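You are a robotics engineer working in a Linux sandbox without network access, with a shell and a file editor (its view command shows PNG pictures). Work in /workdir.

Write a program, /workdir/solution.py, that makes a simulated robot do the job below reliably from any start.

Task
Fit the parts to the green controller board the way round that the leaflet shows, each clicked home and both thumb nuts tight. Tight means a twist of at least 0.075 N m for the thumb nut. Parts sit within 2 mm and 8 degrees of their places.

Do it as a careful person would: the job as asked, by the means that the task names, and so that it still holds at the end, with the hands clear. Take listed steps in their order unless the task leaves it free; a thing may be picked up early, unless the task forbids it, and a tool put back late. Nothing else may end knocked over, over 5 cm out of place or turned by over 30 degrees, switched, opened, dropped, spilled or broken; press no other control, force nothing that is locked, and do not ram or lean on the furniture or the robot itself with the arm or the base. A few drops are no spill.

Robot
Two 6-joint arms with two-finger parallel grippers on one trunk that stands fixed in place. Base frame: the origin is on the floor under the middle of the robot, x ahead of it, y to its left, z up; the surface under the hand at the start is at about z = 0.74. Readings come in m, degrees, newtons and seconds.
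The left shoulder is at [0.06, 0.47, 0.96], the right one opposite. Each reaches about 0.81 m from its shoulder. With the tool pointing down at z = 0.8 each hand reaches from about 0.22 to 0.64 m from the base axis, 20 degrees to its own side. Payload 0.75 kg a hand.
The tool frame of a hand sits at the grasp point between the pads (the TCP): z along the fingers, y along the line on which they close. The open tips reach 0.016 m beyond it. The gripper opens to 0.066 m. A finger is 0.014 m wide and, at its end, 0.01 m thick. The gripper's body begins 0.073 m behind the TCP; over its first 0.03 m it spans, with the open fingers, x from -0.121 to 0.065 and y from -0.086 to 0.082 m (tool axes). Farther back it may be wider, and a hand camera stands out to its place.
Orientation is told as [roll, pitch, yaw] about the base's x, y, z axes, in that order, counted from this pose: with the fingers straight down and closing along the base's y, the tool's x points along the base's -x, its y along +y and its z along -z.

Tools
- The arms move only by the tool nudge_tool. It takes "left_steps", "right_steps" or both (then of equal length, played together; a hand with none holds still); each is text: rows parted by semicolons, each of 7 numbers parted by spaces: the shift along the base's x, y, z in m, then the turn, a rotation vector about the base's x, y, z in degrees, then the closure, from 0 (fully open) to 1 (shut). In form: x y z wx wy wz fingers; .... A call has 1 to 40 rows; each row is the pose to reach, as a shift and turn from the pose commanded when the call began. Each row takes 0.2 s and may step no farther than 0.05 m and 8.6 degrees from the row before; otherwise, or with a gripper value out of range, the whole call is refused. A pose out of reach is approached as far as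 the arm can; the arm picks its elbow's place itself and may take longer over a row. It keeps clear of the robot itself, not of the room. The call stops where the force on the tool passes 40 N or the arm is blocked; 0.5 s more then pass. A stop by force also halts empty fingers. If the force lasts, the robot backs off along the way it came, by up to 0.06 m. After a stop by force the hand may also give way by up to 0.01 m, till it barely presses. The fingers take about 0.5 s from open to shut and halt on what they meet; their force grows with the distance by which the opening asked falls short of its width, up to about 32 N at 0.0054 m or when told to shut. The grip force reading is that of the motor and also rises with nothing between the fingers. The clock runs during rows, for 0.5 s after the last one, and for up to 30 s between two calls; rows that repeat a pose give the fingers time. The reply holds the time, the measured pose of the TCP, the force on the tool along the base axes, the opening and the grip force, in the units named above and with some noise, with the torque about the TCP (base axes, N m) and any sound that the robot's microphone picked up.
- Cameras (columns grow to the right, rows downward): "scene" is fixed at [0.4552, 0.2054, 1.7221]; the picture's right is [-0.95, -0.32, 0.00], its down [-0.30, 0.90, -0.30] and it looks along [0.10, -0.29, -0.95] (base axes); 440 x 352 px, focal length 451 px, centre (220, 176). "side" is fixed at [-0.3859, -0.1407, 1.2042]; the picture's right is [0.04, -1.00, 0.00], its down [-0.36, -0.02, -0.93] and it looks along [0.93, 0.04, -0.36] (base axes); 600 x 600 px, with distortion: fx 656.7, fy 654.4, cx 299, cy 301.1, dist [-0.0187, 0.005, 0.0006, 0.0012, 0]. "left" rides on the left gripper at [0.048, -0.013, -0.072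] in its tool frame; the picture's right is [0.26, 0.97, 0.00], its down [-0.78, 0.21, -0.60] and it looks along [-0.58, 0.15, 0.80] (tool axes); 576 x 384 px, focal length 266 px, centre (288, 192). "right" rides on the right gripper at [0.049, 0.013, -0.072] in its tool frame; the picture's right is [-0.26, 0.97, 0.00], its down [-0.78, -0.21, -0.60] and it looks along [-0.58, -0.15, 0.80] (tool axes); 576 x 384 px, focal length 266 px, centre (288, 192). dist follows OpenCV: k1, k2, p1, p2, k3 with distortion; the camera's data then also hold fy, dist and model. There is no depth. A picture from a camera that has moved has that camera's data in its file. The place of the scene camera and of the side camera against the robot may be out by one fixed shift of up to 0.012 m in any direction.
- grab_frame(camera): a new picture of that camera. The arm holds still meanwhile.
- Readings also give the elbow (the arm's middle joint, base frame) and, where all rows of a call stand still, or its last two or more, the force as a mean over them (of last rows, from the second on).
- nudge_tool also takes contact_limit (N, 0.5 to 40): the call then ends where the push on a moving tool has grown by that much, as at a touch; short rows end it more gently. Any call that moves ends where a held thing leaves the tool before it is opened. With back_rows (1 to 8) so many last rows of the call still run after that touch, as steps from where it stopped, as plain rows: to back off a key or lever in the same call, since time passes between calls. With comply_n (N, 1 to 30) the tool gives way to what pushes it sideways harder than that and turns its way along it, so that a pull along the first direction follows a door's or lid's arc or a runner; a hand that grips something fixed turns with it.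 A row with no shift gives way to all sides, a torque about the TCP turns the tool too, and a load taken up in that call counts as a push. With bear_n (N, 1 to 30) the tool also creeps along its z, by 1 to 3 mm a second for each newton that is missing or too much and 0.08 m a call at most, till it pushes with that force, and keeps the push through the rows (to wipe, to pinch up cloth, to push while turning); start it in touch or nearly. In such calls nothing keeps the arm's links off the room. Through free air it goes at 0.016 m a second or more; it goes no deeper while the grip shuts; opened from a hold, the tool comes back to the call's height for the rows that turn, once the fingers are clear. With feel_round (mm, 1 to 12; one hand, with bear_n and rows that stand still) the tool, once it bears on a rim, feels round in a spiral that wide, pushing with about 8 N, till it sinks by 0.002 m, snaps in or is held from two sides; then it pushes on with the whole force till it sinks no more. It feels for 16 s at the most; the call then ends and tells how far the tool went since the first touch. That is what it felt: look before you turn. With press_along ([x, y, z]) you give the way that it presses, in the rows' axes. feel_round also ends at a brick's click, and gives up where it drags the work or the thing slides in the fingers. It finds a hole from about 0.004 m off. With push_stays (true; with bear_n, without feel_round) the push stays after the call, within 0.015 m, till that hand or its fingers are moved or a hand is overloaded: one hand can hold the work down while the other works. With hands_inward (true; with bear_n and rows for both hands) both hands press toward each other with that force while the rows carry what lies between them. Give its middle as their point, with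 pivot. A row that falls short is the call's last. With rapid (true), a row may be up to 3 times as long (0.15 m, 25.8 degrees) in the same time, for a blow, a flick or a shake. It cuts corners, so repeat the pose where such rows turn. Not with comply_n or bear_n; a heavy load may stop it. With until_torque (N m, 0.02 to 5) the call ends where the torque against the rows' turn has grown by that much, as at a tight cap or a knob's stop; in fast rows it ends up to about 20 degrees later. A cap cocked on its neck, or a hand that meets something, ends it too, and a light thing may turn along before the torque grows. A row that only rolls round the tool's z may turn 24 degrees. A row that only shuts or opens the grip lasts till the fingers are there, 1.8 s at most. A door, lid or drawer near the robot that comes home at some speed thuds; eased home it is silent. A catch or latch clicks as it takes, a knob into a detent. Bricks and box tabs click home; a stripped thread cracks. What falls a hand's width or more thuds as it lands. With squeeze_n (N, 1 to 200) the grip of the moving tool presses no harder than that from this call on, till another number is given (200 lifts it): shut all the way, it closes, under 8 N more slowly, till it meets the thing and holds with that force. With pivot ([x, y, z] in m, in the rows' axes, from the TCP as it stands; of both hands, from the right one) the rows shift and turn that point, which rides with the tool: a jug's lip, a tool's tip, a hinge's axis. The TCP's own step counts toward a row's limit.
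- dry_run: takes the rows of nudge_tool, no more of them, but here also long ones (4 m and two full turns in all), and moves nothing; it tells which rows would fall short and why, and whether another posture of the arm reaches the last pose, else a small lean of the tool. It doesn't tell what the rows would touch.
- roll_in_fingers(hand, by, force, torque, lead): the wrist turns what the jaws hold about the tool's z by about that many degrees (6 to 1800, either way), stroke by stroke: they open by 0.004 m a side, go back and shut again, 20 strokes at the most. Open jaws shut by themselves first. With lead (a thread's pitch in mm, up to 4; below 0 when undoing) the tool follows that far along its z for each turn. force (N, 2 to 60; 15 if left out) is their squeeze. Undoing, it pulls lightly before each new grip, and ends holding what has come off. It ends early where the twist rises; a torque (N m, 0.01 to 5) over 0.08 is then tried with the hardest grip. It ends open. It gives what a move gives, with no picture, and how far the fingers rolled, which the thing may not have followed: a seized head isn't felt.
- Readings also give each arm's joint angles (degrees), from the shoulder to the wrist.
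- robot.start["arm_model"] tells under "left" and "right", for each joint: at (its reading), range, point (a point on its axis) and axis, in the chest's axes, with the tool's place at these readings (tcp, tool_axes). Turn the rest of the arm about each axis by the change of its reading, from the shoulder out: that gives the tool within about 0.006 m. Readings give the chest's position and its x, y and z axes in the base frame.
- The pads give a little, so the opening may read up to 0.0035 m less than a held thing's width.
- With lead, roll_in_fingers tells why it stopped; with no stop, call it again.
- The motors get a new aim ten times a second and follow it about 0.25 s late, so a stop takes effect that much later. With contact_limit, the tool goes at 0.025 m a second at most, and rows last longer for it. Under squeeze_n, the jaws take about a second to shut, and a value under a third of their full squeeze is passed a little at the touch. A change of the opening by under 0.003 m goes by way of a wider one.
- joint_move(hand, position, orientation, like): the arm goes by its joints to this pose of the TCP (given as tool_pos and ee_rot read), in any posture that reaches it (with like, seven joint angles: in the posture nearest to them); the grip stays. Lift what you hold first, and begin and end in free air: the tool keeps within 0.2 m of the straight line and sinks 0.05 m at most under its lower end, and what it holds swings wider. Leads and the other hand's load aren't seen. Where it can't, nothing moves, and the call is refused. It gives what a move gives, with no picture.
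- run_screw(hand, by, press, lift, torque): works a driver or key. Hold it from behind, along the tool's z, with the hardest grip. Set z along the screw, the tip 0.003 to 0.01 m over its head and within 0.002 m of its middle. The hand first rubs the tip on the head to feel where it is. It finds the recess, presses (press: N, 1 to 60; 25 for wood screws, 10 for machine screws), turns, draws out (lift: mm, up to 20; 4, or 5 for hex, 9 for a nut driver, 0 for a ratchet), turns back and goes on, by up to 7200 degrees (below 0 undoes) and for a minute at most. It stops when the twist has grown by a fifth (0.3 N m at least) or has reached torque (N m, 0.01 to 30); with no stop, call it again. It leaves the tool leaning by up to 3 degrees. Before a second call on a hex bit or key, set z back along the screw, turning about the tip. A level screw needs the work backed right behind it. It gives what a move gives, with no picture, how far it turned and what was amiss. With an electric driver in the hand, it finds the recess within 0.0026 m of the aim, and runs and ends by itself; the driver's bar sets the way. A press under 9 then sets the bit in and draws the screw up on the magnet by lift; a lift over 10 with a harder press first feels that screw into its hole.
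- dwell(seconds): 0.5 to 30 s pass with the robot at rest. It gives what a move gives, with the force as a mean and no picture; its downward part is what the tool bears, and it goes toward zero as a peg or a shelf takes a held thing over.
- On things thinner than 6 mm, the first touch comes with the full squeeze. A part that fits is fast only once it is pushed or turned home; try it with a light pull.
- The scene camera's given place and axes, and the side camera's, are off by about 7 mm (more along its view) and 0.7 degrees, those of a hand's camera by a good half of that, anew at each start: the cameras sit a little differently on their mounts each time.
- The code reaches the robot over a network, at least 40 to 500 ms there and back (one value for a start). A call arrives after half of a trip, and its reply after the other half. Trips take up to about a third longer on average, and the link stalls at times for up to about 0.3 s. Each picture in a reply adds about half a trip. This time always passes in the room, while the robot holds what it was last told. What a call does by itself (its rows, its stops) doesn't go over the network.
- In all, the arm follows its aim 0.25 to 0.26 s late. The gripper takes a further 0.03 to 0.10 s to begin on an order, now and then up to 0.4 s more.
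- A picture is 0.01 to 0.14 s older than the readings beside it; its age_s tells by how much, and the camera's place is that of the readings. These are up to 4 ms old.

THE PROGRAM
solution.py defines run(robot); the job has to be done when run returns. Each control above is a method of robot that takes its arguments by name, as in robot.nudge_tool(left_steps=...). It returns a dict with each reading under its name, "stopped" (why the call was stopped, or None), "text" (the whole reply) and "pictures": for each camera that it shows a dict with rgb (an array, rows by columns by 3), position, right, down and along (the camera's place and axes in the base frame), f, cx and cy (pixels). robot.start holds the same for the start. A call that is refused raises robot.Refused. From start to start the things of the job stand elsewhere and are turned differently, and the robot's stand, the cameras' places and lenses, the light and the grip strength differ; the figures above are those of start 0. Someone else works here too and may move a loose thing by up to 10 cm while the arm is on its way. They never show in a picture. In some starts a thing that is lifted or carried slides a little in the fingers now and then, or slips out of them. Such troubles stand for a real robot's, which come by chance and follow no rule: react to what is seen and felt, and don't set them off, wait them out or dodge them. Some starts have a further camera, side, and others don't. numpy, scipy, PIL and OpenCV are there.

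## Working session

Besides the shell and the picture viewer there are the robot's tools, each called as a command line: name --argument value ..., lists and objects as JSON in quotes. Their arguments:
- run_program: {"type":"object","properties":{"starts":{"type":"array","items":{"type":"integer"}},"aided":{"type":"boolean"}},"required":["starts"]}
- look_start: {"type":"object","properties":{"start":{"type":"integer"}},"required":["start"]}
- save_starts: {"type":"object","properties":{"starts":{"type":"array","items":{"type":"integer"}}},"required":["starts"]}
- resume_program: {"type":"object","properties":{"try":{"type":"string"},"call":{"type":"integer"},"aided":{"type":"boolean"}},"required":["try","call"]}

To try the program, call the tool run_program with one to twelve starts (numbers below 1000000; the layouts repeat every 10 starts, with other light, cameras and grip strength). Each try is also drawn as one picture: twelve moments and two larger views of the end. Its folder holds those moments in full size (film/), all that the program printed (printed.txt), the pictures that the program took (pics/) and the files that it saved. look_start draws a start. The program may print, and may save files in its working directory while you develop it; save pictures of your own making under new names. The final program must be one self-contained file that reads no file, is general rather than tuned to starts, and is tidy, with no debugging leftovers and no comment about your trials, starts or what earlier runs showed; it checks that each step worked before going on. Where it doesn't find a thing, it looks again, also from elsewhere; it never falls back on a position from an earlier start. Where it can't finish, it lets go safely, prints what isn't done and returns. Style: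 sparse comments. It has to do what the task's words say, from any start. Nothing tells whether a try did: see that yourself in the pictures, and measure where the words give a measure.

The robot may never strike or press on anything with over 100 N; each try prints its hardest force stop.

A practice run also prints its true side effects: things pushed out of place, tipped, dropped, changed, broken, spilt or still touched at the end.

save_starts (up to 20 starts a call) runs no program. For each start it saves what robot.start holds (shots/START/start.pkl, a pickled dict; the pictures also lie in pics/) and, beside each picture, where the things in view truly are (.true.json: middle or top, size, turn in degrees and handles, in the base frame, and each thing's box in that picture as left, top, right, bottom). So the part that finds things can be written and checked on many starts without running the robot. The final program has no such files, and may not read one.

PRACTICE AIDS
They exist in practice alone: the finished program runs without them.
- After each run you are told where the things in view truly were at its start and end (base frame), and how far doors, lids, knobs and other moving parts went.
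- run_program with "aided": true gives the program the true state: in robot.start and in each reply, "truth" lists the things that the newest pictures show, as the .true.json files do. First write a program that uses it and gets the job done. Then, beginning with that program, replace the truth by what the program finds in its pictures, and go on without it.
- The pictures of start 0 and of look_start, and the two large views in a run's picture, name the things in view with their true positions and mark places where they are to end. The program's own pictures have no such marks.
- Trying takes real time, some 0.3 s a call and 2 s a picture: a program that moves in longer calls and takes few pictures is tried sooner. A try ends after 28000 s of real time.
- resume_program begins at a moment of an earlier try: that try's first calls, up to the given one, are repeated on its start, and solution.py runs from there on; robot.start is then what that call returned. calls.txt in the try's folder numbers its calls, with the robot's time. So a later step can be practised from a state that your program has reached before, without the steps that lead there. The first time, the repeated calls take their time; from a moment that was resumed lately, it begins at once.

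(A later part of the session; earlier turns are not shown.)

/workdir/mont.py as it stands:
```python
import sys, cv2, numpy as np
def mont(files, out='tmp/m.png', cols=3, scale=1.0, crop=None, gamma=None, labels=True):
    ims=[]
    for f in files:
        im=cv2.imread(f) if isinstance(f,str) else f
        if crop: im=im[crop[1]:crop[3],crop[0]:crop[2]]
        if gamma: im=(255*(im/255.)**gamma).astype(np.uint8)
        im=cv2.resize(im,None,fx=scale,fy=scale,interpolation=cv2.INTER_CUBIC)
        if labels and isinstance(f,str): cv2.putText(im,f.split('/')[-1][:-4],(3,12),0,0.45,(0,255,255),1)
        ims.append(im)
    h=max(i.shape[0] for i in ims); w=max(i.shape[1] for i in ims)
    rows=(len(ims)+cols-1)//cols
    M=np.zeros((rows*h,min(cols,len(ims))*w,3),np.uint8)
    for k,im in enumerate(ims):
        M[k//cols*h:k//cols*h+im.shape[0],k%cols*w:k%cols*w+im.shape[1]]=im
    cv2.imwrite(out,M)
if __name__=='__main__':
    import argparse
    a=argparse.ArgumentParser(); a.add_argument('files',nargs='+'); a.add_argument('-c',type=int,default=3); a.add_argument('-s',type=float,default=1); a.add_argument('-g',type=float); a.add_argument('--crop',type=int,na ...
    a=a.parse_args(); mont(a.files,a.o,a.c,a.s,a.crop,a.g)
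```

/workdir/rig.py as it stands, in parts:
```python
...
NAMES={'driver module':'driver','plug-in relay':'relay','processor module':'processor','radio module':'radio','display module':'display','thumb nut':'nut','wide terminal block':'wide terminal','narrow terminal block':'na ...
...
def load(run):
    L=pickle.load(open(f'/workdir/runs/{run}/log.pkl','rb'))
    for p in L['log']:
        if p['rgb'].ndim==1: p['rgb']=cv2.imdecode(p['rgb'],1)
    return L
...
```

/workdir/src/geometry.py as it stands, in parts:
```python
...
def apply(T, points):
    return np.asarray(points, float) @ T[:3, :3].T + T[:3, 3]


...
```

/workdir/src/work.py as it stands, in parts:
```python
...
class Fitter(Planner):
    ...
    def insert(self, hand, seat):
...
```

View /workdir/tmp/m.png

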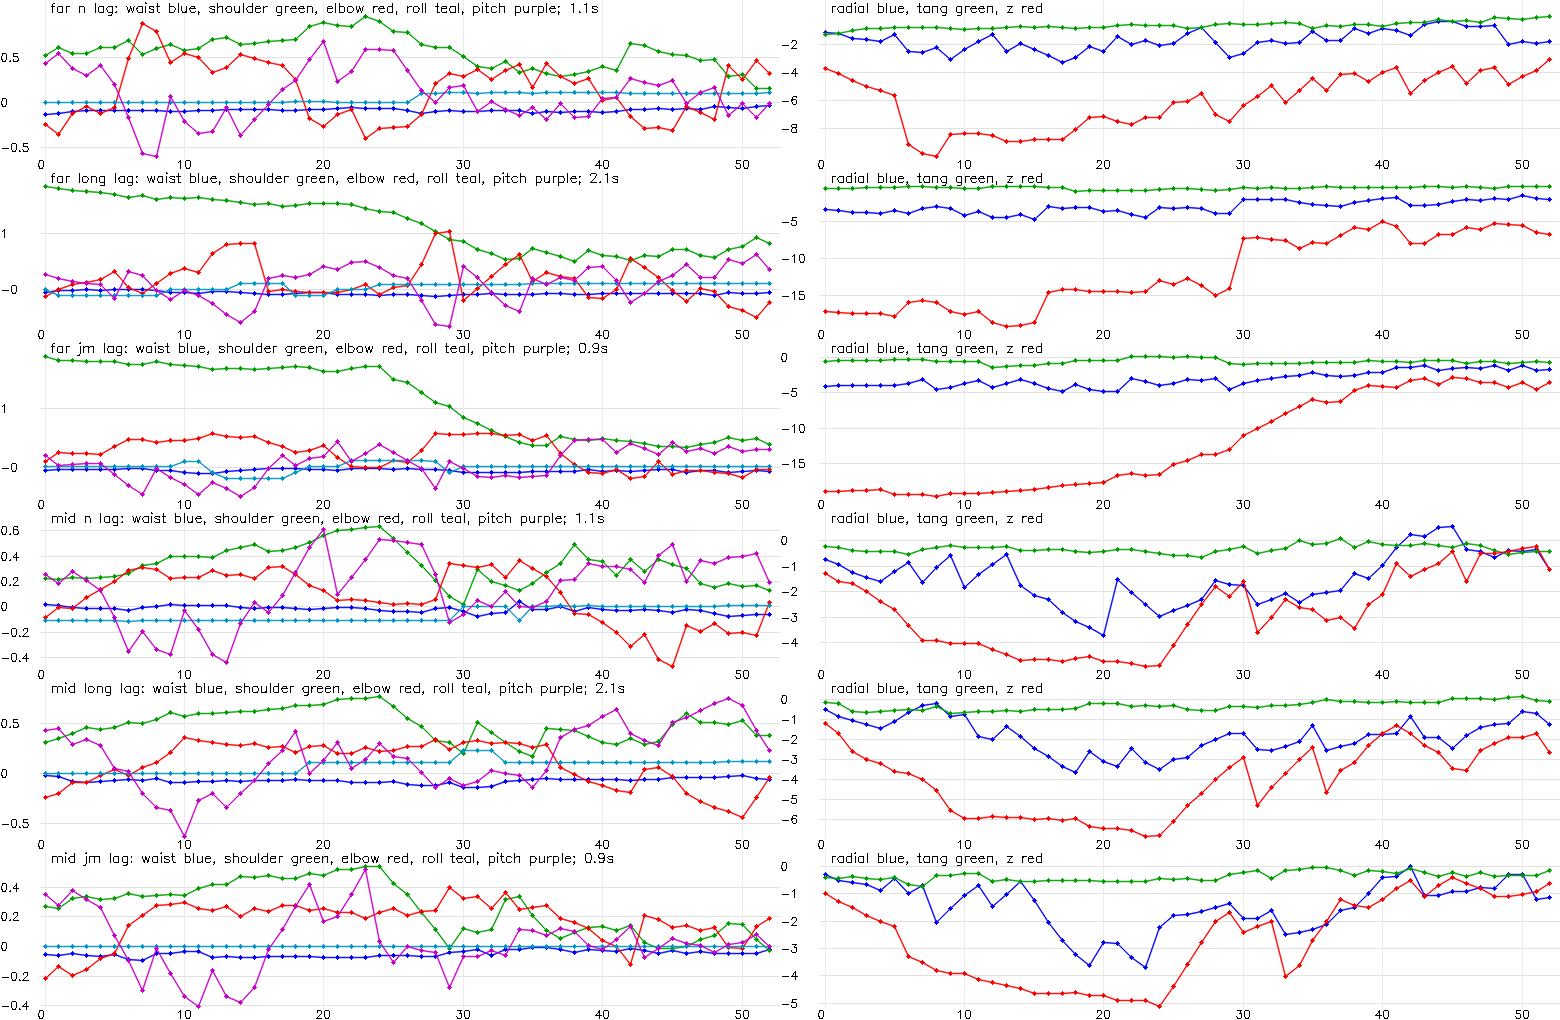

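```bash
cd /workdir
grep -c . runs/014_start2*/notes.txt; grep -l feel_round runs/*/calls.txt; sed -n 1,400p runs/014_start21/notes.txt | grep -v -E "hand|sight|inspect" | cut -c1-110
```

```text
runs/014_start20/notes.txt:290
runs/014_start21/notes.txt:268
runs/014_start24/notes.txt:225
runs/014_start27/notes.txt:226
33 right [0.0 -0.3 0.4 1.6 0.1 0.7] [-1.5 0.6 0.2 -0.3 -0.2 0.7] [509.4 -221.3 762.5] -135
46 nut:298 rad:278 nut:295 pro:762 rel:571 dri:151 rel:601 dri:89 dri:142 nar:196 dis:603 wid:406 kno:103 rel:
46 STEP 0 driver
49 plan driver right False 9.29 18 [480.2 19.1 751.0]
61   down [-0.2 0.6 -0.1]
63   width -0.70 [0.2 -0.3 0.5 0.1 0.1 -0.0]
73   set down [-0.5 -0.5 0.1]
78 plan driver right True 4.38 6.00 [452.6 -7.6 751.0]
91   down [0.8 1.6 3.1]
91 SETBACK the fingers did not get round the driver
96 plan driver right False 10 12 [503.0 -42.5 751.0]
106   down [-0.1 -0.1 -0.0]
108   width -0.50 [0.1 0.0 0.6 -0.1 0.1 -0.0]
117   set down [-0.2 0.2 -0.6]
122 plan driver right True 3.60 6.00 [435.9 -59.2 751.0]
133   down [0.3 -0.1 -0.6]
135   width -0.80 [0.6 -2.1 -3.1 0.6 0.1 0.1]
141   board 34 [0.1 -0.5 0.4 0.1 0.2 -0.0]
149   over [0.4 -0.1 1.7]
151     0 [-0.0 0.2 2.8 0.5 -0.1 0.3] 0.50 False
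152     0 [0.4 0.3 2.6 0.5 -0.2 0.3] 3.80 False
153     0 [0.3 0.5 1.9 0.5 -0.2 0.3] 5.50 False
154     6 [-0.2 0.4 1.0 0.5 -0.1 0.3] 7.90 False
155     12 [0.1 0.5 -2.5 0.5 -0.1 0.3] 11 True
160 STEP 1 driver
164 helper 88
166 helper 78
168 helper 68
170 helper 47
170 waists [-0.6 -1.2] [-0.1 0.0 -0.0]
174 plan driver left False 14 30 [568.2 33.4 751.0]
183   down [0.4 -0.2 0.8]
185   width -0.20 [-0.5 -0.2 0.3 0.1 -0.2 -0.1]
195   set down [-0.0 0.3 0.6]
200 plan driver right True 8.24 18 [491.8 20.0 751.0]
213   down [-0.5 -0.5 -0.2]
215   width -0.70 [-0.1 0.0 0.4 -0.1 0.0 0.0]
221   board 50 [0.3 -0.5 -0.0 0.1 0.1 -0.0]
229   over [-0.0 -0.3 -0.9]
231     0 [0.9 0.6 5.9 -0.1 -0.2 0.0] 4.80 False
232     0 [0.4 0.6 4.8 0.0 -0.1 -0.0] 5.70 False
233     0 [-0.1 0.6 4.4 -0.0 0.1 -0.0] 8.80 False
234     6 [-0.8 0.8 3.8 -0.1 0.3 -0.2] 12 False
235     12 [-0.4 0.8 2.3 -0.2 0.3 -0.1] 14 False
236     18 [-0.3 0.8 1.7 0.0 0.3 -0.1] 18 False
237     24 [-0.3 0.8 1.7 -0.0 0.4 -0.2] 22 False
242 STEP 2 driver
246 plan driver right True 2.28 6.00 [457.4 -12.0 751.0]
256   down [-0.0 0.1 0.8]
258   width -1.00 [1.1 -0.1 1.0 0.0 0.5 0.1]
264   board 32 [-0.1 -0.1 -0.0 -0.0 0.0 0.0]
272   over [-1.0 -0.4 -1.5]
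274     0 [-1.5 0.4 6.8 -0.5 0.7 -0.4] 2.70 False
275     0 [-1.5 0.5 5.1 -0.5 0.6 -0.4] 5.40 False
276     0 [-1.6 0.5 4.8 -0.5 0.6 -0.4] 8.60 False
277     6 [-1.4 0.5 4.1 -0.4 0.6 -0.4] 12 False
278     12 [-0.3 0.4 2.4 -0.4 0.6 -0.4] 14 False
279     18 [-0.4 0.7 1.5 -0.4 0.7 -0.4] 19 False
280     24 [-0.4 0.7 1.5 -0.4 0.7 -0.5] 20 False
285 STEP 3 relay
289 plan relay right True 1.14 6.00 [444.3 -165.1 755.5]
298   down [-0.7 -0.2 -0.0]
300   width -0.90 [-0.7 0.4 0.7 -0.2 -0.2 -0.0]
306   board 40 [0.0 -0.3 -0.0 0.1 0.1 -0.0]
310   over [-0.1 -0.4 0.3]
312     0 [-1.5 -0.1 8.1 -0.2 0.3 0.1] 7.00 False
313     0 [-2.4 0.3 7.9 -0.1 0.5 0.2] 12 False
314     0 [-3.4 0.9 7.8 0.1 0.8 0.1] 14 False
315     6 [-4.3 1.3 7.5 0.2 1.0 -0.1] 18 False
316     12 [-4.5 1.3 7.5 0.1 1.1 -0.2] 23 False
317     18 [-4.7 1.2 7.3 0.1 1.2 -0.2] 24 False
318     24 [-4.6 1.2 7.1 0.2 1.2 -0.2] 26 False
323 STEP 4 relay
327 plan relay right True 2.00 6.00 [339.0 -238.7 755.5]
339   down [-0.4 -0.2 0.3]
341   width -1.00 [-1.0 0.3 -0.5 0.0 -0.3 0.1]
347   board 41 [-0.0 -0.4 -0.1 0.1 0.1 0.0]
355   over [0.5 -0.2 0.2]
357     0 [-0.2 -0.2 7.2 0.1 0.3 0.2] 4.50 False
358     0 [0.4 0.0 4.5 0.1 0.1 0.1] 5.50 False
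359     0 [0.5 0.1 4.1 0.1 0.1 0.1] 9.60 False
360     6 [0.4 0.8 2.6 0.3 0.3 0.1] 12 False
361     12 [0.3 1.1 -0.5 0.2 0.2 -0.0] 12 True
366 STEP 5 processor
370 plan processor right True 0.88 6.00 [406.4 -357.1 747.0]
380   down [0.5 0.0 0.0]
382   width -1.30 [0.9 -0.3 0.4 0.1 0.3 0.0]
388   board 27 [0.3 -0.3 0.1 0.1 0.2 0.1]
396   over [-0.9 -1.4 -0.6]
398     0 [-1.6 -0.4 5.5 -0.1 0.5 0.2] 4.40 False
399     0 [-2.3 -0.3 5.1 0.0 0.7 0.1] 4.80 False
400     0 [-3.1 -0.1 4.9 0.0 0.9 0.1] 6.70 False
401     6 [-2.9 -0.1 2.4 0.0 1.0 0.1] 7.70 False
402     12 [-1.8 0.1 1.0 0.0 0.7 0.1] 12 False
403     18 [-1.7 0.3 0.9 -0.1 0.7 0.1] 17 False
404     24 [-1.7 0.3 0.8 -0.1 0.8 0.2] 22 False
409 STEP 6 radio
413 plan radio right False 21 36 [628.3 -65.5 751.5]
424   down [-0.4 0.1 0.1]
426   width -1.30 [0.0 -0.5 0.5 0.1 -0.1 -0.2]
435   set down [0.0 0.2 0.5]
443 plan radio right True 1.50 24 [490.8 19.4 751.5]
455   down [-0.5 0.2 0.3]
457   width -1.10 [0.0 0.6 0.3 -0.2 -0.1 0.2]
463   board 30 [0.0 -0.4 0.3 0.0 0.1 -0.0]
471   over [-0.2 0.2 1.1]
473     0 [0.1 0.4 4.8 -0.2 0.1 -0.2] 6.60 False
474     0 [-0.4 0.4 3.9 -0.2 0.2 -0.3] 8.60 False
475     0 [-1.2 0.5 3.6 -0.2 0.4 -0.3] 9.30 False
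476     6 [-1.6 0.7 2.7 -0.1 0.6 -0.2] 13 False
477     12 [-1.0 0.5 -0.5 -0.1 0.5 -0.4] 14 True
482 STEP 7 display
486 plan display right True 0.46 0.00 [394.4 -89.7 748.0]
499   down [0.5 -0.8 -1.9]
501   width -1.30 [0.4 -1.8 1.3 0.6 -0.0 0.0]
507   board 48 [-0.1 0.1 -0.2 0.1 0.2 0.1]
511   over [-0.0 0.3 0.2]
513     0 [0.3 -0.0 7.0 -0.2 -0.2 -0.0] 4.50 False
514     0 [0.2 0.1 4.9 -0.2 -0.2 -0.0] 7.90 False
515     0 [-0.2 0.1 3.9 -0.2 -0.1 -0.0] 9.70 False
516     6 [-0.2 0.4 2.3 -0.1 0.2 0.1] 14 False
517     12 [0.2 0.0 -0.1 -0.4 0.2 -0.2] 12 True
522 STEP 8 nut
522 STEP 9 nut
522 STEP 10 wide terminal
527 plan wide terminal left False 10 6.00 [543.1 124.2 751.5]
539   down [0.3 -0.6 -0.5]
541   width -1.10 [-2.7 1.1 -2.7 -0.4 -0.8 -0.1]
554   set down [0.5 -1.4 2.0]
562 plan wide terminal right True 0.26 6.00 [422.0 -11.0 751.5]
574   down [-0.0 -0.0 -1.1]
576   width -1.25 [-1.1 -0.0 -1.6 -0.0 -0.2 -0.0]
582   board 30 [0.1 -0.2 -0.2 0.1 0.1 0.0]
590   over [0.8 0.2 -0.7]
592     0 [1.0 -0.6 6.0 -0.1 0.0 -0.1] 4.10 False
593     0 [0.2 -0.0 4.5 -0.1 0.1 -0.1] 4.50 False
594     0 [-0.1 0.5 1.1 0.0 0.2 -0.1] 4.70 False
595     6 [0.2 0.8 -1.2 0.0 0.3 -0.2] 12 True
600 STEP 11 narrow terminal
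604 plan narrow terminal right True 0.28 6.00 [303.0 -368.7 751.5]
613   down [0.3 0.2 0.1]
615   width -0.95 [0.3 -0.2 0.1 -0.0 0.0 0.2]
621   board 35 [0.0 0.0 -0.0 0.1 0.1 0.0]
629   over [0.3 -0.6 -0.8]
631     0 [-1.5 -0.4 8.7 -0.1 0.6 -0.1] 4.30 False
632     0 [-1.5 -0.3 6.5 -0.1 0.6 -0.2] 5.80 False
633     0 [-0.4 -0.0 2.5 -0.0 0.2 -0.1] 4.80 False
634     6 [-0.1 0.3 0.3 -0.0 0.1 -0.0] 7.50 True
639 STEP 12 fuse
643 plan fuse right True 0.22 0.00 [289.9 -136.1 751.0]
652   down [-0.4 0.2 0.1]
654   width -0.90 [-1.4 -1.2 -0.0 0.3 -0.5 0.0]
660   board 37 [-0.2 -0.0 0.4 0.1 -0.0 0.1]
668   over [-0.5 -0.5 -1.8]
670     0 [-1.5 -0.1 7.8 0.6 0.0 -0.3] 5.20 False
671     0 [-1.4 0.1 5.9 0.6 0.1 -0.3] 7.70 False
672     0 [-1.4 -0.0 4.5 0.6 0.1 -0.3] 8.90 False
673     6 [-1.5 -0.1 3.0 0.6 -0.1 -0.3] 13 False
674     12 [-1.5 0.1 -1.0 0.7 -0.1 -0.3] 10 True
679 STEP 13 knob
683 plan knob right True 0.45 0.00 [323.6 -193.1 748.5]
696   down [-0.9 0.2 0.0]
698   width -2.20 [-0.0 -0.3 -0.3 0.1 -0.1 0.0]
704   board 34 [0.4 -0.3 -0.3 -0.0 -0.1 0.0]
708   over [-0.1 0.2 0.0]
710     0 [0.3 -0.0 8.3 0.3 -0.3 -0.4] 5.20 False
711     0 [0.7 -0.3 4.5 0.3 -0.3 -0.4] 4.20 False
712     0 [0.4 -0.3 0.6 0.3 -0.3 -0.4] 7.00 False
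713     6 [-0.3 -0.4 -0.5 0.3 -0.2 -0.3] 9.20 True
```

```bash
cd /workdir && for s in 20 24 27; do echo == $s; python - <<E
import re
out=[];cur=''
for l in open('runs/014_start$s/notes.txt'):
    w=l.split()
    if len(w)<2: continue
    if w[1]=='plan': out.append(cur); cur=' '.join(w[:1]+w[2:-3])[:44]
    elif w[1]=='SETBACK': cur+=' !!'+' '.join(w[2:])
    elif w[1]=='down': cur+=' d'+''.join(x+' ' for x in w[2:]).strip()
    elif w[1] in('0','6','12','18','24'): cur+='\n      '*(w[1]=='0' and 'P' not in cur)+('P' if 'P' not in cur else '')+' (%s %s %s|%s%s)'%(w[2][1:],w[3],w[4],w[8][:3],'*' if w[9]=='True' else '')
out.append(cur); print('\n'.join(out))
E
done
```

```text
== 20

49 driver right False 8.05 12 d[-0.4 -0.2 -0.9]
79 driver right True 0.87 12 d[0.1 -0.0 0.4]
      P (-3.8 -0.9 7.7|5.2) (-3.4 -1.3 5.6|4.4) (-3.9 -1.2 5.1|5.3) (-4.2 -0.9 4.6|9.3) (-4.4 -0.8 4.4|14) (-4.7 -0.8 4.1|20) (-4.2 0.0 2.9|22)
121 driver right False 8.10 30 d[1.9 0.5 2.8] !!the fingers did not get round the driver
137 driver right False 8.09 30 d[0.4 1.6 2.5] !!the fingers did not get round the driver
153 driver right False 8.09 30 d[0.5 0.1 0.2]
179 driver right True 0.71 0.00 d[-1.6 -0.9 -3.8] !!the fingers did not get round the driver
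195 driver right True 0.70 0.00 d[0.1 -1.6 -2.8] !!the fingers did not get round the driver
211 driver right True 0.70 0.00 d[0.9 0.4 1.7]
      P (0.1 0.3 6.5|3.9) (0.3 0.6 5.9|4.9) (-0.1 0.2 4.6|6.4) (-0.4 0.5 3.5|10) (0.3 0.4 1.2|13) (0.2 0.5 1.1|17) (0.1 0.6 1.0|21)
257 driver right True 4.87 18 d[0.2 0.2 0.6]
      P (0.7 -0.1 5.3|2.7) (-0.4 -0.1 4.3|4.6) (-1.3 -0.1 3.8|6.6) (-1.7 -0.1 3.2|10) (-1.0 -0.3 0.4|10) (0.1 -0.1 -1.7|13*)
300 relay right True 0.49 6.00 d[0.1 -0.2 0.8]
      P (-0.8 0.3 7.3|3.9) (-0.1 0.5 5.3|4.9) (-0.1 0.9 4.0|6.7) (-0.3 0.8 2.4|9.4) (-0.2 0.8 1.9|12) (-0.0 0.2 -1.2|13*)
341 relay right True 1.80 6.00 d[0.7 0.6 -0.3]
      P (-2.9 0.6 6.7|3.7) (-2.7 1.1 4.4|5.2) (-3.3 1.3 4.1|9.9) (-3.2 1.5 3.9|14) (-3.3 1.6 3.9|16) (-3.2 1.4 3.8|21) (-3.0 1.4 3.7|22)
398 processor left False 21 48 d[-0.2 0.2 0.1]
433 processor right False 7.72 24 d[-0.3 0.4 0.5]
461 processor right True 0.79 6.00 d[-0.5 0.0 0.0]
      P (0.6 -1.0 5.2|5.6) (-0.1 0.2 4.6|5.2) (-0.4 0.2 4.3|6.8) (-1.0 0.3 1.9|13) (-1.1 0.3 0.8|12) (-1.2 0.3 0.7|18) (-1.2 0.3 0.7|21)
503 radio right True 0.44 0.00 d[0.4 0.4 -0.2]
      P (-2.6 0.8 7.9|4.7) (-2.6 0.3 5.5|4.9) (-2.7 0.4 4.4|4.9) (-2.5 0.3 4.2|8.7) (-1.4 0.3 2.3|12) (-0.3 0.3 -0.1|15) (-0.5 0.4 -0.2|20)
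545 display right True 0.65 0.00 d[-0.2 -0.5 0.2]
      P (-0.2 0.5 5.8|4.0) (-0.4 0.4 4.3|6.0) (-1.2 0.6 3.3|10) (-1.4 0.4 2.3|12) (-0.5 0.2 -1.2|12*)
589 wide terminal right True 0.36 6.00 d[0.3 0.3 0.6]
      P (-2.9 0.3 11.3|3.6) (-1.9 0.2 6.7|3.6) (-2.3 0.2 6.0|5.4) (-0.5 1.0 -0.6|5.4*)
631 narrow terminal right True 0.23 0.00 d[-0.4 -0.4 0.7]
      P (-0.3 -0.0 9.4|4.7) (-1.1 0.2 5.4|4.6) (-0.6 0.1 1.6|3.9) (-0.9 0.8 -0.7|9.6*)
674 fuse right False 8.88 36 d[0.1 0.4 0.4]
702 fuse right True 0.26 6.00 d[-0.5 -0.5 -1.3]
      P (0.3 -0.2 8.5|6.0) (0.4 -0.1 6.4|7.1) (0.2 -0.0 4.5|10) (0.3 -0.5 3.2|14) (0.3 -0.1 -0.6|14*) !!the knob is not where it was
751 knob right True 0.46 0.00 d[-0.2 0.1 0.6]
      P (0.2 -0.1 10.4|3.2) (1.1 -0.0 6.6|3.8) (1.2 0.1 2.6|5.9) (0.3 -0.5 -0.2|5.8) (0.6 -0.2 -1.3|9.1*)
== 24

51 driver left True 0.48 0.00 d[0.5 -0.8 0.4]
      P (0.2 0.0 6.1|4.0) (0.3 0.4 3.9|7.3) (0.4 0.4 3.7|8.1) (0.6 0.5 1.8|12) (0.5 0.5 0.1|16) (0.5 0.6 0.1|18) (0.5 0.5 0.1|18)
97 driver left True 0.60 6.00 d[0.4 0.1 0.7]
      P (-0.5 0.2 6.0|3.5) (-0.3 0.4 4.8|4.6) (-0.3 0.5 4.2|7.5) (0.5 0.5 1.8|12) (0.4 0.8 0.6|13) (0.3 0.8 0.6|19) (0.3 0.9 0.5|23)
144 driver left True 0.42 0.00 d[-0.1 0.4 -0.6]
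      P (1.3 1.3 7.0|3.1) (1.9 2.3 6.2|3.3) (1.9 2.6 5.1|6.0) (1.9 2.9 4.8|11) (1.8 2.9 4.7|15) (-0.3 1.3 -1.3|14*)
189 relay left True 0.40 6.00 d[-0.1 0.1 0.2]
      P (1.2 1.2 11.6|3.8) (0.3 1.9 7.2|2.4) (0.1 1.7 6.5|6.5) (0.1 1.1 5.6|9.4) (0.3 0.4 1.3|11*) !!the relay is not where it was
236 relay left False 12 42 d[-0.4 1.1 -2.3] !!the fingers did not get round the relay
256 relay left False 11 42 d[0.2 -0.3 0.9]
287 relay left True 1.02 18 d[0.6 -0.1 0.6]
      P (0.8 -0.4 5.1|3.1) (0.4 0.3 4.4|5.3) (0.4 0.5 3.9|7.0) (0.5 1.0 2.5|10) (0.5 1.1 -0.8|13*)
327 processor left True 0.57 0.00 d[-0.5 0.6 -1.1]
      P (0.4 0.4 6.3|5.9) (0.6 0.4 5.4|7.7) (0.8 0.5 4.6|9.0) (0.6 0.5 3.8|11) (0.8 0.8 3.0|16) (-0.3 0.4 -1.0|14*)
372 radio left True 0.48 0.00 d[0.2 -0.5 0.4]
      P (-0.0 0.7 7.2|7.7) (0.2 0.8 6.5|7.6) (0.6 0.8 5.8|9.9) (0.8 0.7 2.6|10*)
410 display left True 0.47 0.00 d[0.5 -0.2 -0.7]
      P (0.3 1.0 8.7|3.1) (0.2 0.5 4.5|3.4) (0.6 0.6 3.6|6.8) (1.0 0.8 1.8|7.7) (0.8 0.5 1.0|12) (0.8 0.5 -1.7|16*)
449 wide terminal left True 0.36 0.00 d[-0.4 0.5 0.2]
      P (-0.9 0.5 7.4|3.7) (0.4 1.2 5.3|4.8) (0.5 0.7 1.7|4.4) (1.0 1.1 -0.0|6.5*)
490 narrow terminal left True 0.31 0.00 d[-0.2 -0.4 -0.3]
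      P (0.6 -0.1 9.1|4.2) (0.6 0.2 4.9|3.8) (0.5 0.7 3.7|6.2*)
530 fuse left True 0.21 0.00 d[0.4 0.4 0.7]
      P (-0.0 0.6 9.1|5.5) (-0.2 0.6 7.7|8.4) (-0.1 0.8 6.1|11) (-0.2 0.6 2.5|11*)
570 knob left True 0.44 0.00 d[-0.0 -0.4 0.2]
      P (-0.1 -0.9 9.8|3.7) (0.1 -0.6 4.5|3.6) (0.6 -0.6 1.1|3.8) (0.3 0.0 -0.5|9.2*)
== 27

57 driver left True 0.51 0.00 d[-0.2 0.1 0.0]
      P (0.1 -0.6 6.2|10) (0.2 -0.3 4.9|12) (0.4 -0.3 4.5|13) (0.9 -0.7 1.0|15*) !!the driver is not where it was
104 driver left True 0.62 6.00 d[0.9 -0.4 1.0]
      P (-0.5 0.3 6.0|3.9) (-0.8 0.4 4.8|5.6) (-0.8 0.4 4.1|6.0) (-0.4 0.4 3.0|9.6) (-0.3 0.1 1.8|12) (-0.4 0.2 1.5|21) (-0.5 0.3 1.7|22)
152 driver left True 0.65 6.00 d[-0.1 0.6 0.0]
      P (-0.5 0.5 6.4|4.0) (-0.5 0.5 6.0|7.1) (-0.1 0.5 5.1|8.0) (-0.2 0.5 3.3|13) (-0.1 0.3 0.5|12*)
193 relay left True 0.49 12 d[0.2 -0.3 1.0]
      P (1.0 0.5 6.0|5.2) (0.9 1.0 5.2|8.0) (0.9 1.1 5.1|10) (0.8 1.3 5.0|17) (0.5 1.1 4.6|20) (0.4 0.3 0.4|21*)
236 relay left True 1.00 18 d[0.4 -0.0 0.4]
      P (-1.8 0.1 6.7|3.8) (-0.8 1.1 5.8|4.6) (1.1 1.0 5.3|5.1) (0.6 1.0 4.6|14) (0.8 -0.2 0.6|12*)
279 processor left True 0.41 0.00 d[-0.1 0.3 -0.5]
      P (1.0 -0.5 5.0|5.1) (1.4 -0.4 3.9|6.1) (1.5 -0.3 3.5|8.3) (2.0 -0.2 2.5|12) (1.8 -0.2 2.2|15) (1.1 -0.2 -0.0|19) (1.0 -0.1 -0.0|21)
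321 radio left True 0.45 0.00 d[0.3 -0.2 -0.7]
      P (-0.2 -0.1 5.6|6.0) (-0.3 -0.0 4.8|7.9) (-0.3 -0.2 3.6|8.7) (-0.3 -0.2 2.4|13) (-0.6 -0.1 -0.3|15*)
357 display left True 0.45 0.00 d[0.2 0.2 1.0]
      P (1.4 1.8 11.3|4.0) (1.1 1.5 8.0|4.0) (0.8 1.2 6.1|5.7) (0.9 1.1 5.3|9.0) (1.0 -0.4 0.6|10) (0.6 -0.5 -1.4|13) (0.4 -0.4 -2.9|15*)
400 wide terminal left True 0.35 0.00 d[0.2 -0.2 0.6]
      P (1.2 -0.4 7.9|4.2) (1.6 -0.3 7.4|7.8) (1.7 -0.5 3.2|7.2) (2.2 -0.3 2.2|11*)
439 narrow terminal left True 0.37 0.00 d[0.2 0.1 -0.4]
      P (0.6 0.7 8.2|5.8) (2.1 -0.1 4.7|4.8) (2.5 0.0 2.0|5.7) (2.7 0.4 1.1|9.0*)
477 fuse left True 0.19 0.00 d[0.3 -0.6 -0.1]
      P (1.1 -0.3 10.2|7.1) (1.0 -0.5 9.0|10) (0.9 -0.2 7.1|12) (0.9 -0.3 4.6|11) (0.9 -0.3 2.3|17*)
518 knob left True 0.38 0.00 !!the knob is not where it was
524 knob left True 0.39 0.00 d[-0.2 0.2 -0.6] !!the knob is not where it was
538 knob left True 0.39 0.00 !!the knob is not where it was
544 knob left True 0.39 0.00 d[0.1 -0.1 0.0] !!the knob is not where it was
557 knob left True 0.39 0.00 !!the knob is not where it was
563 knob left True 0.39 0.00 !!the knob is not where it was
```

```bash
cd /workdir && cat src/shapes.py src/view.py src/match.py
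```

```text
from geometry import *

# Colours are relative to the table's.
BLACK, METAL, WHITE = (0.15, 0.15, 0.15), (0.8, 0.8, 0.8), (1.05, 1.05, 1.05)
PURPLE, ORANGE, BLUE = (0.35, 0.15, 0.5), (1.0, 0.42, 0.15), (0.08, 0.27, 0.75)
RED, GREEN, YELLOW = (0.8, 0.12, 0.1), (0.25, 0.65, 0.33), (0.95, 0.75, 0.15)
BRASS, SCREEN, DARK = (0.85, 0.6, 0.17), (0.07, 0.12, 0.19), (0.22, 0.22, 0.22)


def block(x0, x1, y0, y1, z0, z1, colour=BLACK):
    return np.array([(x, y, z) for x in (x0, x1) for y in (y0, y1) for z in (z0, z1)], float), colour


def slab(x, y, length, width, z0, z1, colour=BLACK):
    return block(x - length / 2, x + length / 2, y - width / 2, y + width / 2, z0, z1, colour)


def drum(x, y, radius, z0, z1, colour=BLACK, top=None):
    angles = np.linspace(0, 2 * np.pi, 24 if radius > 5 else 12, endpoint=False)
    return np.array([(x + r * np.cos(a), y + r * np.sin(a), z)
                     for r, z in ((radius, z0), (top or radius, z1)) for a in angles]), colour


class Shape:
    """A union of coloured convex solids that looks the same after a turn by period (0: by any turn)."""

    def __init__(self, *solids, period=360):
        self.period = period
        self.solids = [(corners, np.unique(ConvexHull(corners).equations.round(6) + 0.0, axis=0), np.array(colour))
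                       for corners, colour in solids]
        self.corners = np.vstack([corners for corners, _ in solids])
        self.low, self.high = self.corners.min(0), self.corners.max(0)
        self.centre, self.radius = (self.low + self.high) / 2, norm(self.high - self.low) / 2

    def draw(self, T, u, v):
        """What the rays (u, v, 1) from the origin see of the shape at T, before white."""
        picture = np.ones((len(v), len(u), 3), np.float32)
        nearest = np.zeros(picture.shape[:2], np.float32)
        for corners, planes, colour in self.solids:
            p = apply(T, corners)
            rows, cols = (slice(*np.searchsorted(ticks, [flat.min(), flat.max()]))
                          for ticks, flat in ((v, p[:, 1] / p[:, 2]), (u, p[:, 0] / p[:, 2])))
            seen = planes @ inv(T)
            a, b, c = (-seen[:, :3] / (seen[:, 3:] + 1e-9)).astype(np.float32).T[..., None, None]
            closeness = a * u[cols] + (b * v[rows, None] + c)
            front = seen[:, 3] > 0
            entry = closeness[front].min(0)
            hit = entry > np.maximum(closeness[~front].max(0), nearest[rows, cols])
            shade = 0.8 + planes[front, :3] @ (0.06, 0.03, 0.2)
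            picture[rows, cols][hit] = shade[closeness[front].argmin(0)[hit], None] * colour
            nearest[rows, cols][hit] = entry[hit]
        return picture

    def distance(self, points):
        return np.min([(planes[:, :3] @ points.T + planes[:, 3:]).max(0) for _, planes, _ in self.solids], 0)


def finger(sign, width, length=45.0):
    corners = [(x, sign * (width / 2 + y), 15.6 - up) for up in (0, length)
               for x in (8.2 + 0.2 * up, -1.5 - 0.36 * up) for y in (0.1 * up, 2.25 + 0.44 * up)]
    return np.array(corners), BLACK


def module(length, width, rows, colour, *on_top):
    """A circuit card that stands on rows of pins."""
    under = [slab(0, y, span, 2.5, 6, 8.5) for y, span in rows]
    pins = [slab(0, y, span - 2, 0.6, 0, 6, BRASS) for y, span in rows]
    return Shape(slab(0, 0, length, width, 8.5, 10.1, colour), *on_top, *under, *pins)


def terminal(poles):
    xs = 5 * (np.arange(poles) - (poles - 1) / 2)
    return Shape(slab(0, -2, 5 * poles, 15, 8, 23, GREEN), slab(0, 0, 5 * poles - 1, 8, 0, 8, GREEN),
                 *[drum(x, -4, 1.9, 22, 23.1, METAL) for x in xs],
                 *[slab(x, -9.4, 3, 0.3, 12, 16) for x in xs])


SHAPES = {
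    'driver': module(20.6, 15.6, [(6.35, 20), (-6.35, 20)], PURPLE, drum(-7, 0, 1.7, 10.1, 12, METAL),
                     *[slab(2.5, y, 12, 0.9, 10.1, 22, METAL) for y in (-4.2, -1.4, 1.4, 4.2)]),
    'relay': Shape(slab(0, 0, 28, 13, 7, 31, ORANGE), slab(10, 0, 3.2, 13.1, 8, 31.05, WHITE),
                   slab(-9, 0, 3, 8, 0, 7, METAL), slab(9, 0, 3, 5, 0, 7, METAL)),
    'processor': module(44, 19, [(7.6, 38), (-7.6, 38)], BLUE, slab(-19.5, 0, 9, 7.6, 10.1, 14, METAL),
                        slab(3.5, 0, 7, 7, 10.1, 11.1), slab(14.5, 0, 4, 4, 10.1, 11.6, METAL)),
    'radio': module(22, 17, [(6.35, 15), (-6.35, 15)], RED, slab(-4, 0, 11, 9, 10.1, 13, METAL),
                    drum(6, 0, 2.3, 10.1, 23)),
    'display': module(80, 34, [(13, 30), (-13, 10)], BLACK, slab(0, 0, 42.8, 23, 10.1, 16, WHITE),
                      slab(0, 1.9, 37.6, 15, 15, 16.05, SCREEN), *[drum(x, 0, 3.5, 9, 10.15, DARK) for x in (-33, 33)]),
    'nut': Shape(drum(0, 0, 8.4, 0, 13, BRASS), drum(0, 0, 2.6, 12, 13.05, (0.3, 0.2, 0.06)), period=0),
    'wide terminal': terminal(4),
    'narrow terminal': terminal(2),
    'fuse': Shape(slab(0, 0, 14, 12, 0, 22, YELLOW), slab(0, 0, 9, 7, 21, 22.05, METAL), period=180),
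    'knob': Shape(drum(0, 0, 11, 0, 16, (0.8, 0.8, 0.8)), drum(0, 0, 10.4, 15, 17, (1.7, 1.7, 1.7)), period=0),
}
from shapes import *

FOCAL, MIDDLE, SIZE = 266.5, np.array([287.5, 191.5]), (576, 384)
MOUNT = {'left': twist([48.3, -12.75, -72.8, -31.18, -23.97, 72.42]),
         'right': twist([48.3, 12.75, -72.8, -25.72, -33.35, 100.78])}


def project(camera, points):
    p = apply(inv(camera), points)
    return p[..., :2] / np.maximum(p[..., 2:], 1e-3) * FOCAL + MIDDLE


def rays(camera, pixels):
    flat = (np.asarray(pixels, float) - MIDDLE) / FOCAL
    return flat @ camera[:3, :2].T + camera[:3, 2]


def on_level(camera, pixels, z):
    d = rays(camera, pixels)
    return camera[:3, 3] + d * (z - camera[2, 3]) / d[..., 2:]


def sample(image, pixels, border=cv2.BORDER_REPLICATE):
    grid = np.clip(pixels, -1e4, 1e4).astype(np.float32)
    if grid.ndim == 2:
        return sample(image, grid[None], border)[0]
    return cv2.remap(image, grid, None, cv2.INTER_LINEAR, borderMode=border)


def blur(image, sigma):
    return cv2.GaussianBlur(image, (0, 0), sigma)


def across(runs):
    return runs[..., ::-1] * (1, -1) / (norm(runs, axis=-1, keepdims=True) + 1e-9)


def white_of(rgb):
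    """The commonest of the pale tints in a picture."""
    pixels = cv2.resize(rgb, None, fx=0.125, fy=0.125, interpolation=cv2.INTER_AREA).reshape(-1, 3) + 1.0
    tints = pixels / pixels.mean(1, keepdims=True)
    weights = np.minimum(pixels.mean(1), 80) ** 2 * (pixels.max(1) < 250) + 1e-6
    white = np.ones(3)
    for spread in (0.25, 0.15, 0.1, 0.07, 0.05):
        white = np.average(tints, 0, weights * np.exp(-0.5 * (norm(tints - white, axis=1) / spread) ** 2) + 1e-30)
    return white.astype(np.float32)


class View:
    """A hand camera's picture, with the joint readings at the time."""

    def __init__(self, hand, picture, width):
        self.hand, self.width, self.rgb = hand, width, picture['rgb']
        axes = np.array([picture['right'], picture['down'], picture['along']]).T
        camera = pose(Rotation.from_matrix(axes).as_matrix(), np.array(picture['position']) * 1000)
        self.joints = inverse(hand.side, camera @ inv(MOUNT[hand.side]))
        self.white = white_of(self.rgb)
        self.clear = np.ones(self.rgb.shape[:2], np.uint8)
        for sign in (1, -1):
            corners = project(hand.mount, finger(sign, width, 70)[0])
            cv2.fillConvexPoly(self.clear, cv2.convexHull(corners.astype(np.int32)), 0)
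        self.clear = cv2.erode(self.clear, np.ones((7, 7)))

    @property
    def tool(self):
        return forward(self.hand.side, self.joints + self.hand.offsets)

    @property
    def camera(self):
        return self.tool @ self.hand.mount

    def image(self):
        return self.rgb.astype(np.float32)

    def without(self, boxes):
        """A copy in which these boxes, like the fingers, count as hiding the scene."""
        view = copy(self)
        view.clear = self.clear.copy()
        for T, low, high in boxes:
            points = apply(inv(self.camera) @ T, box_skin(low, high, 50))
            points = points[points[:, 2] > 15]
            if len(points):
                cv2.fillConvexPoly(view.clear, cv2.convexHull(project(pose(), points).astype(np.int32)), 0)
        return view

    def shows(self, pixels):
        return sample(self.clear, pixels, cv2.BORDER_CONSTANT).astype(np.float32)
from view import *

OPPONENT = np.array([[0.71, -0.71, 0], [0.41, 0.41, -0.82]], np.float32).T


def features(rgb):
    """Hue and edge direction, which both change little with the light."""
    tint = rgb @ OPPONENT / (rgb.mean(2, keepdims=True) + 0.12)
    logs = np.log(rgb + 0.08)
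    gx, gy = (cv2.Sobel(logs, cv2.CV_32F, *order, scale=1 / 8) for order in ((1, 0), (0, 1)))
    xx, yy, xy = ((a * b).sum(2) for a, b in ((gx, gx), (gy, gy), (gx, gy)))
    edges = np.dstack([xx - yy, 2 * xy]) / (xx + yy + 0.008)[..., None]
    return np.dstack([tint * 0.9 / np.sqrt(0.3 + (tint ** 2).sum(2, keepdims=True)), 0.7 * edges])


class Patch:
    """A piece of a picture round a point, as a camera turned towards that point would show it."""

    def __init__(self, view, camera, centre, radius, cell):
        ahead = centre - camera[:3, 3]
        self.distance = norm(ahead)
        right = np.cross(camera[:3, 1], ahead)
        right /= norm(right)
        ahead = ahead / self.distance
        self.frame = pose(np.array([right, np.cross(ahead, right), ahead]).T, camera[:3, 3])
        self.cell = max(cell, 0.8 * self.distance / FOCAL)
        self.half = int(radius / self.cell) + 3
        self.ticks = np.arange(-self.half, self.half + 1) * self.cell / self.distance
        u, v = np.meshgrid(self.ticks, self.ticks)
        pixels = project(camera, apply(self.frame, np.dstack([u, v, np.ones_like(u)])))
        soft = 0.5 * self.cell * FOCAL / self.distance
        self.rgb = sample(blur(view.image(), soft), pixels) / view.white
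        glare = cv2.erode(np.float32(sample(view.rgb, pixels).min(2) > 240), np.ones((4, 4)))
        self.usable = (view.shows(pixels) * (1 - glare))[..., None]
        self.rgb /= np.percentile(self.rgb.mean(2), 60) + 1e-3
        self.features = features(blur(self.rgb, 0.5)) * self.usable

    def draw(self, shape, T):
        """The shape's picture, and the row and column of its corner."""
        place = inv(self.frame) @ T
        corners = apply(place, shape.corners)
        cells = corners[:, 1::-1] / corners[:, 2:] * self.distance / self.cell + self.half
        low, high = np.floor(cells.min(0)).astype(int) - 3, np.ceil(cells.max(0)).astype(int) + 4
        v, u = ((np.arange(a, b, 0.5, dtype=np.float32) - 0.25 - self.half) * self.cell / self.distance
                for a, b in zip(low, high))
        return blur(cv2.resize(shape.draw(place, u, v), None, fx=0.5, fy=0.5, interpolation=cv2.INTER_AREA), 0.75), low

    def scores(self, shape, T, reach):
        """For each shift of up to reach cells: the match, the edges found and the edges expected."""
        picture, corner = self.draw(shape, T)
        wanted = features(picture)
        size = (wanted.shape[1] + 2 * reach, wanted.shape[0] + 2 * reach)
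        shift = np.float32([[1, 0, reach - corner[1]], [0, 1, reach - corner[0]]])
        seen, usable = (cv2.warpAffine(image, shift, size, flags=cv2.INTER_NEAREST)
                        for image in (self.features, self.usable))
        shared, energy = (np.dstack([cv2.matchTemplate(*pair, cv2.TM_CCORR) for pair in pairs]) for pairs in (
            zip(np.dsplit(seen, 2), np.dsplit(wanted, 2)),
            [(usable, (half ** 2).sum(2)) for half in np.dsplit(wanted, 2)]))
        return np.dstack([(2 * shared - 0.6 * energy).sum(2), shared[..., 1], energy[..., 1]]) * self.cell ** 2

    def cells(self, points):
        p = apply(inv(self.frame), points)
        return p[..., :2] / p[..., 2:] * self.distance / self.cell


Match = namedtuple('Match', 'T score share')
score_of = attrgetter('score')


def level_grid(reach, step):
    ticks = np.arange(-reach, reach + step / 2, step)
    x, y = np.meshgrid(ticks, ticks)
    return np.dstack([x, y, 0 * x])


def turned(T, centre, turn):
    return pose(None, centre) @ pose(rotation(turn)) @ pose(None, -centre) @ T


def best_shift(shape, T, patches, shifts):
    total, centre = 0, apply(T, shape.centre)
    for patch in patches:
        moves = patch.cells(centre + shifts) - patch.cells(centre)
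        reach = int(np.abs(moves).max()) + 3
        total += cv2.remap(patch.scores(shape, T, reach), (moves + reach).astype(np.float32), None, cv2.INTER_CUBIC)
    best = np.unravel_index(total[..., 0].argmax(), total.shape[:2])
    score, found, expected = total[best] / len(patches)
    return Match(shifted(T, shifts[best]), score, found / (expected + 8))


def best_turn(shape, T, patches, shifts, axis, angles):
    centre = apply(T, shape.centre)
    return [best_shift(shape, turned(T, centre, np.multiply(axis, angle)), patches, shifts) for angle in angles]


def refine(shape, T, patches, shifts, axis=(0, 0, 1), steps=(8, 4)):
    for step in steps if shape.period or tilt(T) > 1 else ():
        a, b, c = best_turn(shape, T, patches, shifts, axis, (-step, 0, step))
        turn = step * np.clip((c.score - a.score) / max(2 * (2 * b.score - a.score - c.score), 1e-6), -1.2, 1.2)
        T = best_turn(shape, b.T, patches, shifts, axis, [turn])[0].T
    return best_shift(shape, T, patches, shifts)


def close_ups(shape, T, views, reach=4, cells=45):
    return [Patch(view, view.camera, apply(T, shape.centre), shape.radius + reach, shape.radius / cells)
            for view in views]


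def turns(shape, T, step):
    return np.arange(0, (shape.period or 1) if tilt(T) < 1 else 360, step)


def search(shape, T, views, reach):
    """The best matches of the shape on its level near T, in any heading."""
    angles = turns(shape, T, 12)
    trials = best_turn(shape, T, close_ups(shape, T, views, reach, 22), level_grid(reach, shape.radius / 22),
                       (0, 0, 1), angles)
    scores = np.array([trial.score for trial in trials])
    peaks = [i for i in np.argsort(-scores) if scores[i] >= max(np.roll(scores, 1)[i], np.roll(scores, -1)[i])]
    patches = close_ups(shape, trials[peaks[0]].T, views)
    return sorted((refine(shape, trials[i].T, patches, level_grid(2.5, 0.1)) for i in peaks[:3]),
                  key=score_of, reverse=True)
```

```bash
cd /workdir && cat vis.py | head -60; ls runs/014_start24 | head -30; python - <<E
import pickle,sys
sys.path.insert(0,'/workdir')
from rig import *
L=pickle.load(open('runs/014_start24/log.pkl','rb'))
p=L['log'][-1]; print(p['truth'][:2])
E
```

```text
"""offline helpers"""
from rig import *
from hand import *
from mont import mont
class H:
    def __init__(s,side,off,d): s.side=side; s.offsets=np.array(off,float); s.mount_shift=np.array(d,float); s.sightings=[]
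    mount=Hand.mount
def table_pose(t):
    sh=SHAPES[NAMES[t['name']]]; R=rz(t['yaw']); p=np.array(t['centre'])*1000-R@sh.centre; p[2]=740; return pose(R,p)
def view_of(p,hand=None): return View(hand or H(p['cam'],p['offsets'],p['mount_shift']),p,p.get('w',66))
def overlay(shape,T,view,camera=None,size=200,label='',both=False,extra=3):
    camera=view.camera if camera is None else camera
    P=Patch(view,camera,apply(T,shape.centre),shape.radius+extra,0.1); n=len(P.ticks)
    im=cv2.resize(P.rgb,(size,size),interpolation=cv2.INTER_CUBIC).clip(0); im=(255*(im/max(1.3,np.percentile(im,99))).clip(0,1)**0.7).astype(np.uint8)
    t=((np.arange(size)+.5)/size*n-.5-P.half).astype(np.float32)*P.cell/P.distance
    d=shape.draw(inv(P.frame)@T,t,t); e=(np.abs(d-np.roll(d,1,0)).sum(2)+np.abs(d-np.roll(d,1,1)).sum(2))>0.035
    o=im.copy(); o[e]=(o[e]*0.45+np.array([140,140,0])).astype(np.uint8)
    out=np.hstack([im,o]) if both else o
    out=np.ascontiguousarray(out[::-1,::-1,::-1]); cv2.putText(out,label,(3,12),0,0.4,(0,0,255),1); return out
calls.txt
cp_0.pkl
cp_1.pkl
cp_10.pkl
cp_11.pkl
cp_12.pkl
cp_13.pkl
cp_2.pkl
cp_3.pkl
cp_4.pkl
cp_5.pkl
cp_6.pkl
cp_7.pkl
cp_8.pkl
cp_9.pkl
film
film.png
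log.pkl
notes.txt
pics
printed.txt
solution.py
[{'name': 'driver module', 'centre': [0.57, 0.286, 0.777], 'size': [0.021, 0.016, 0.022], 'yaw': -90.0, 'tilt': 1, 'foot_top_z': [0.766, 0.788]}, {'name': 'driver module', 'centre': [0.57, 0.247, 0.777], 'size': [0.021, 0.016, 0.022], 'yaw': -90.0, 'tilt': 3, 'foot_top_z': [0.765, 0.788]}]
```

```bash
cd /workdir && python - <<E
import pickle,sys
sys.path.insert(0,'/workdir')
from vis import *
for s in (20,21,24,27):
    L=pickle.load(open(f'runs/014_start{s}/log.pkl','rb')); B=L['extra']['board']; print(s,B[:3,3])
    seen={}
    for p in L['log'][-14:]:
        for t in p['truth'] or []:
            c=apply(inv(B),np.array(t['centre'])*1000)
            if abs(c[0])<110 and abs(c[1])<68: seen[(NAMES.get(t['name'],t['name']),int(round(c[0]/20)),int(round(c[1]/20)))]=(t['centre'][2],t['tilt'],t['foot_top_z'])
    print('; '.join('%s %d: %d t%d f%d'%(k[0][:4],k[1]*20,v[0]*1000,v[1],v[2][0]*1000) for k,v in sorted(seen.items())))
E
```

```text
20 [ 508.92 -226.65  762.5 ]
disp 60: 773 t0 f765; driv -80: 778 t19 f765; driv -40: 777 t3 f765; driv 0: 776 t1 f764; fuse 20: 773 t1 f762; knob 80: 778 t0 f769; narr -40: 774 t0 f763; proc -80: 774 t1 f766; radi -20: 777 t1 f766; rela 40: 780 t1 f764; rela 80: 786 t0 f770; wide -80: 774 t0 f763
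21 [ 509.37 -221.32  762.46]
disp 60: 773 t0 f764; driv -80: 776 t1 f764; driv -40: 778 t1 f767; driv 0: 778 t1 f767; fuse 20: 773 t1 f762; knob 80: 778 t0 f769; narr -40: 774 t0 f763; proc -80: 775 t11 f763; radi -20: 777 t0 f765; rela 20: 780 t40 f760; rela 80: 780 t0 f764; wide -80: 774 t0 f763
24 [525.69 206.52 762.49]
disp 60: 772 t0 f764; driv -80: 777 t1 f766; driv -40: 777 t3 f765; driv 0: 775 t2 f764; fuse 20: 774 t1 f763; knob 80: 778 t0 f769; narr -20: 774 t0 f763; proc -60: 771 t0 f764; radi -20: 777 t2 f765; rela 40: 780 t1 f764; rela 100: 780 t0 f764; wide -80: 774 t0 f763
27 [528.43 193.21 762.6 ]
disp 60: 773 t0 f764; driv -100: 775 t1 f763; driv -60: 778 t1 f767; driv -20: 775 t1 f764; fuse 0: 773 t2 f762; narr -40: 774 t0 f763; proc -80: 773 t1 f766; radi -20: 776 t1 f764; rela 40: 780 t0 f764; rela 80: 780 t1 f764; wide -100: 774 t0 f762
```

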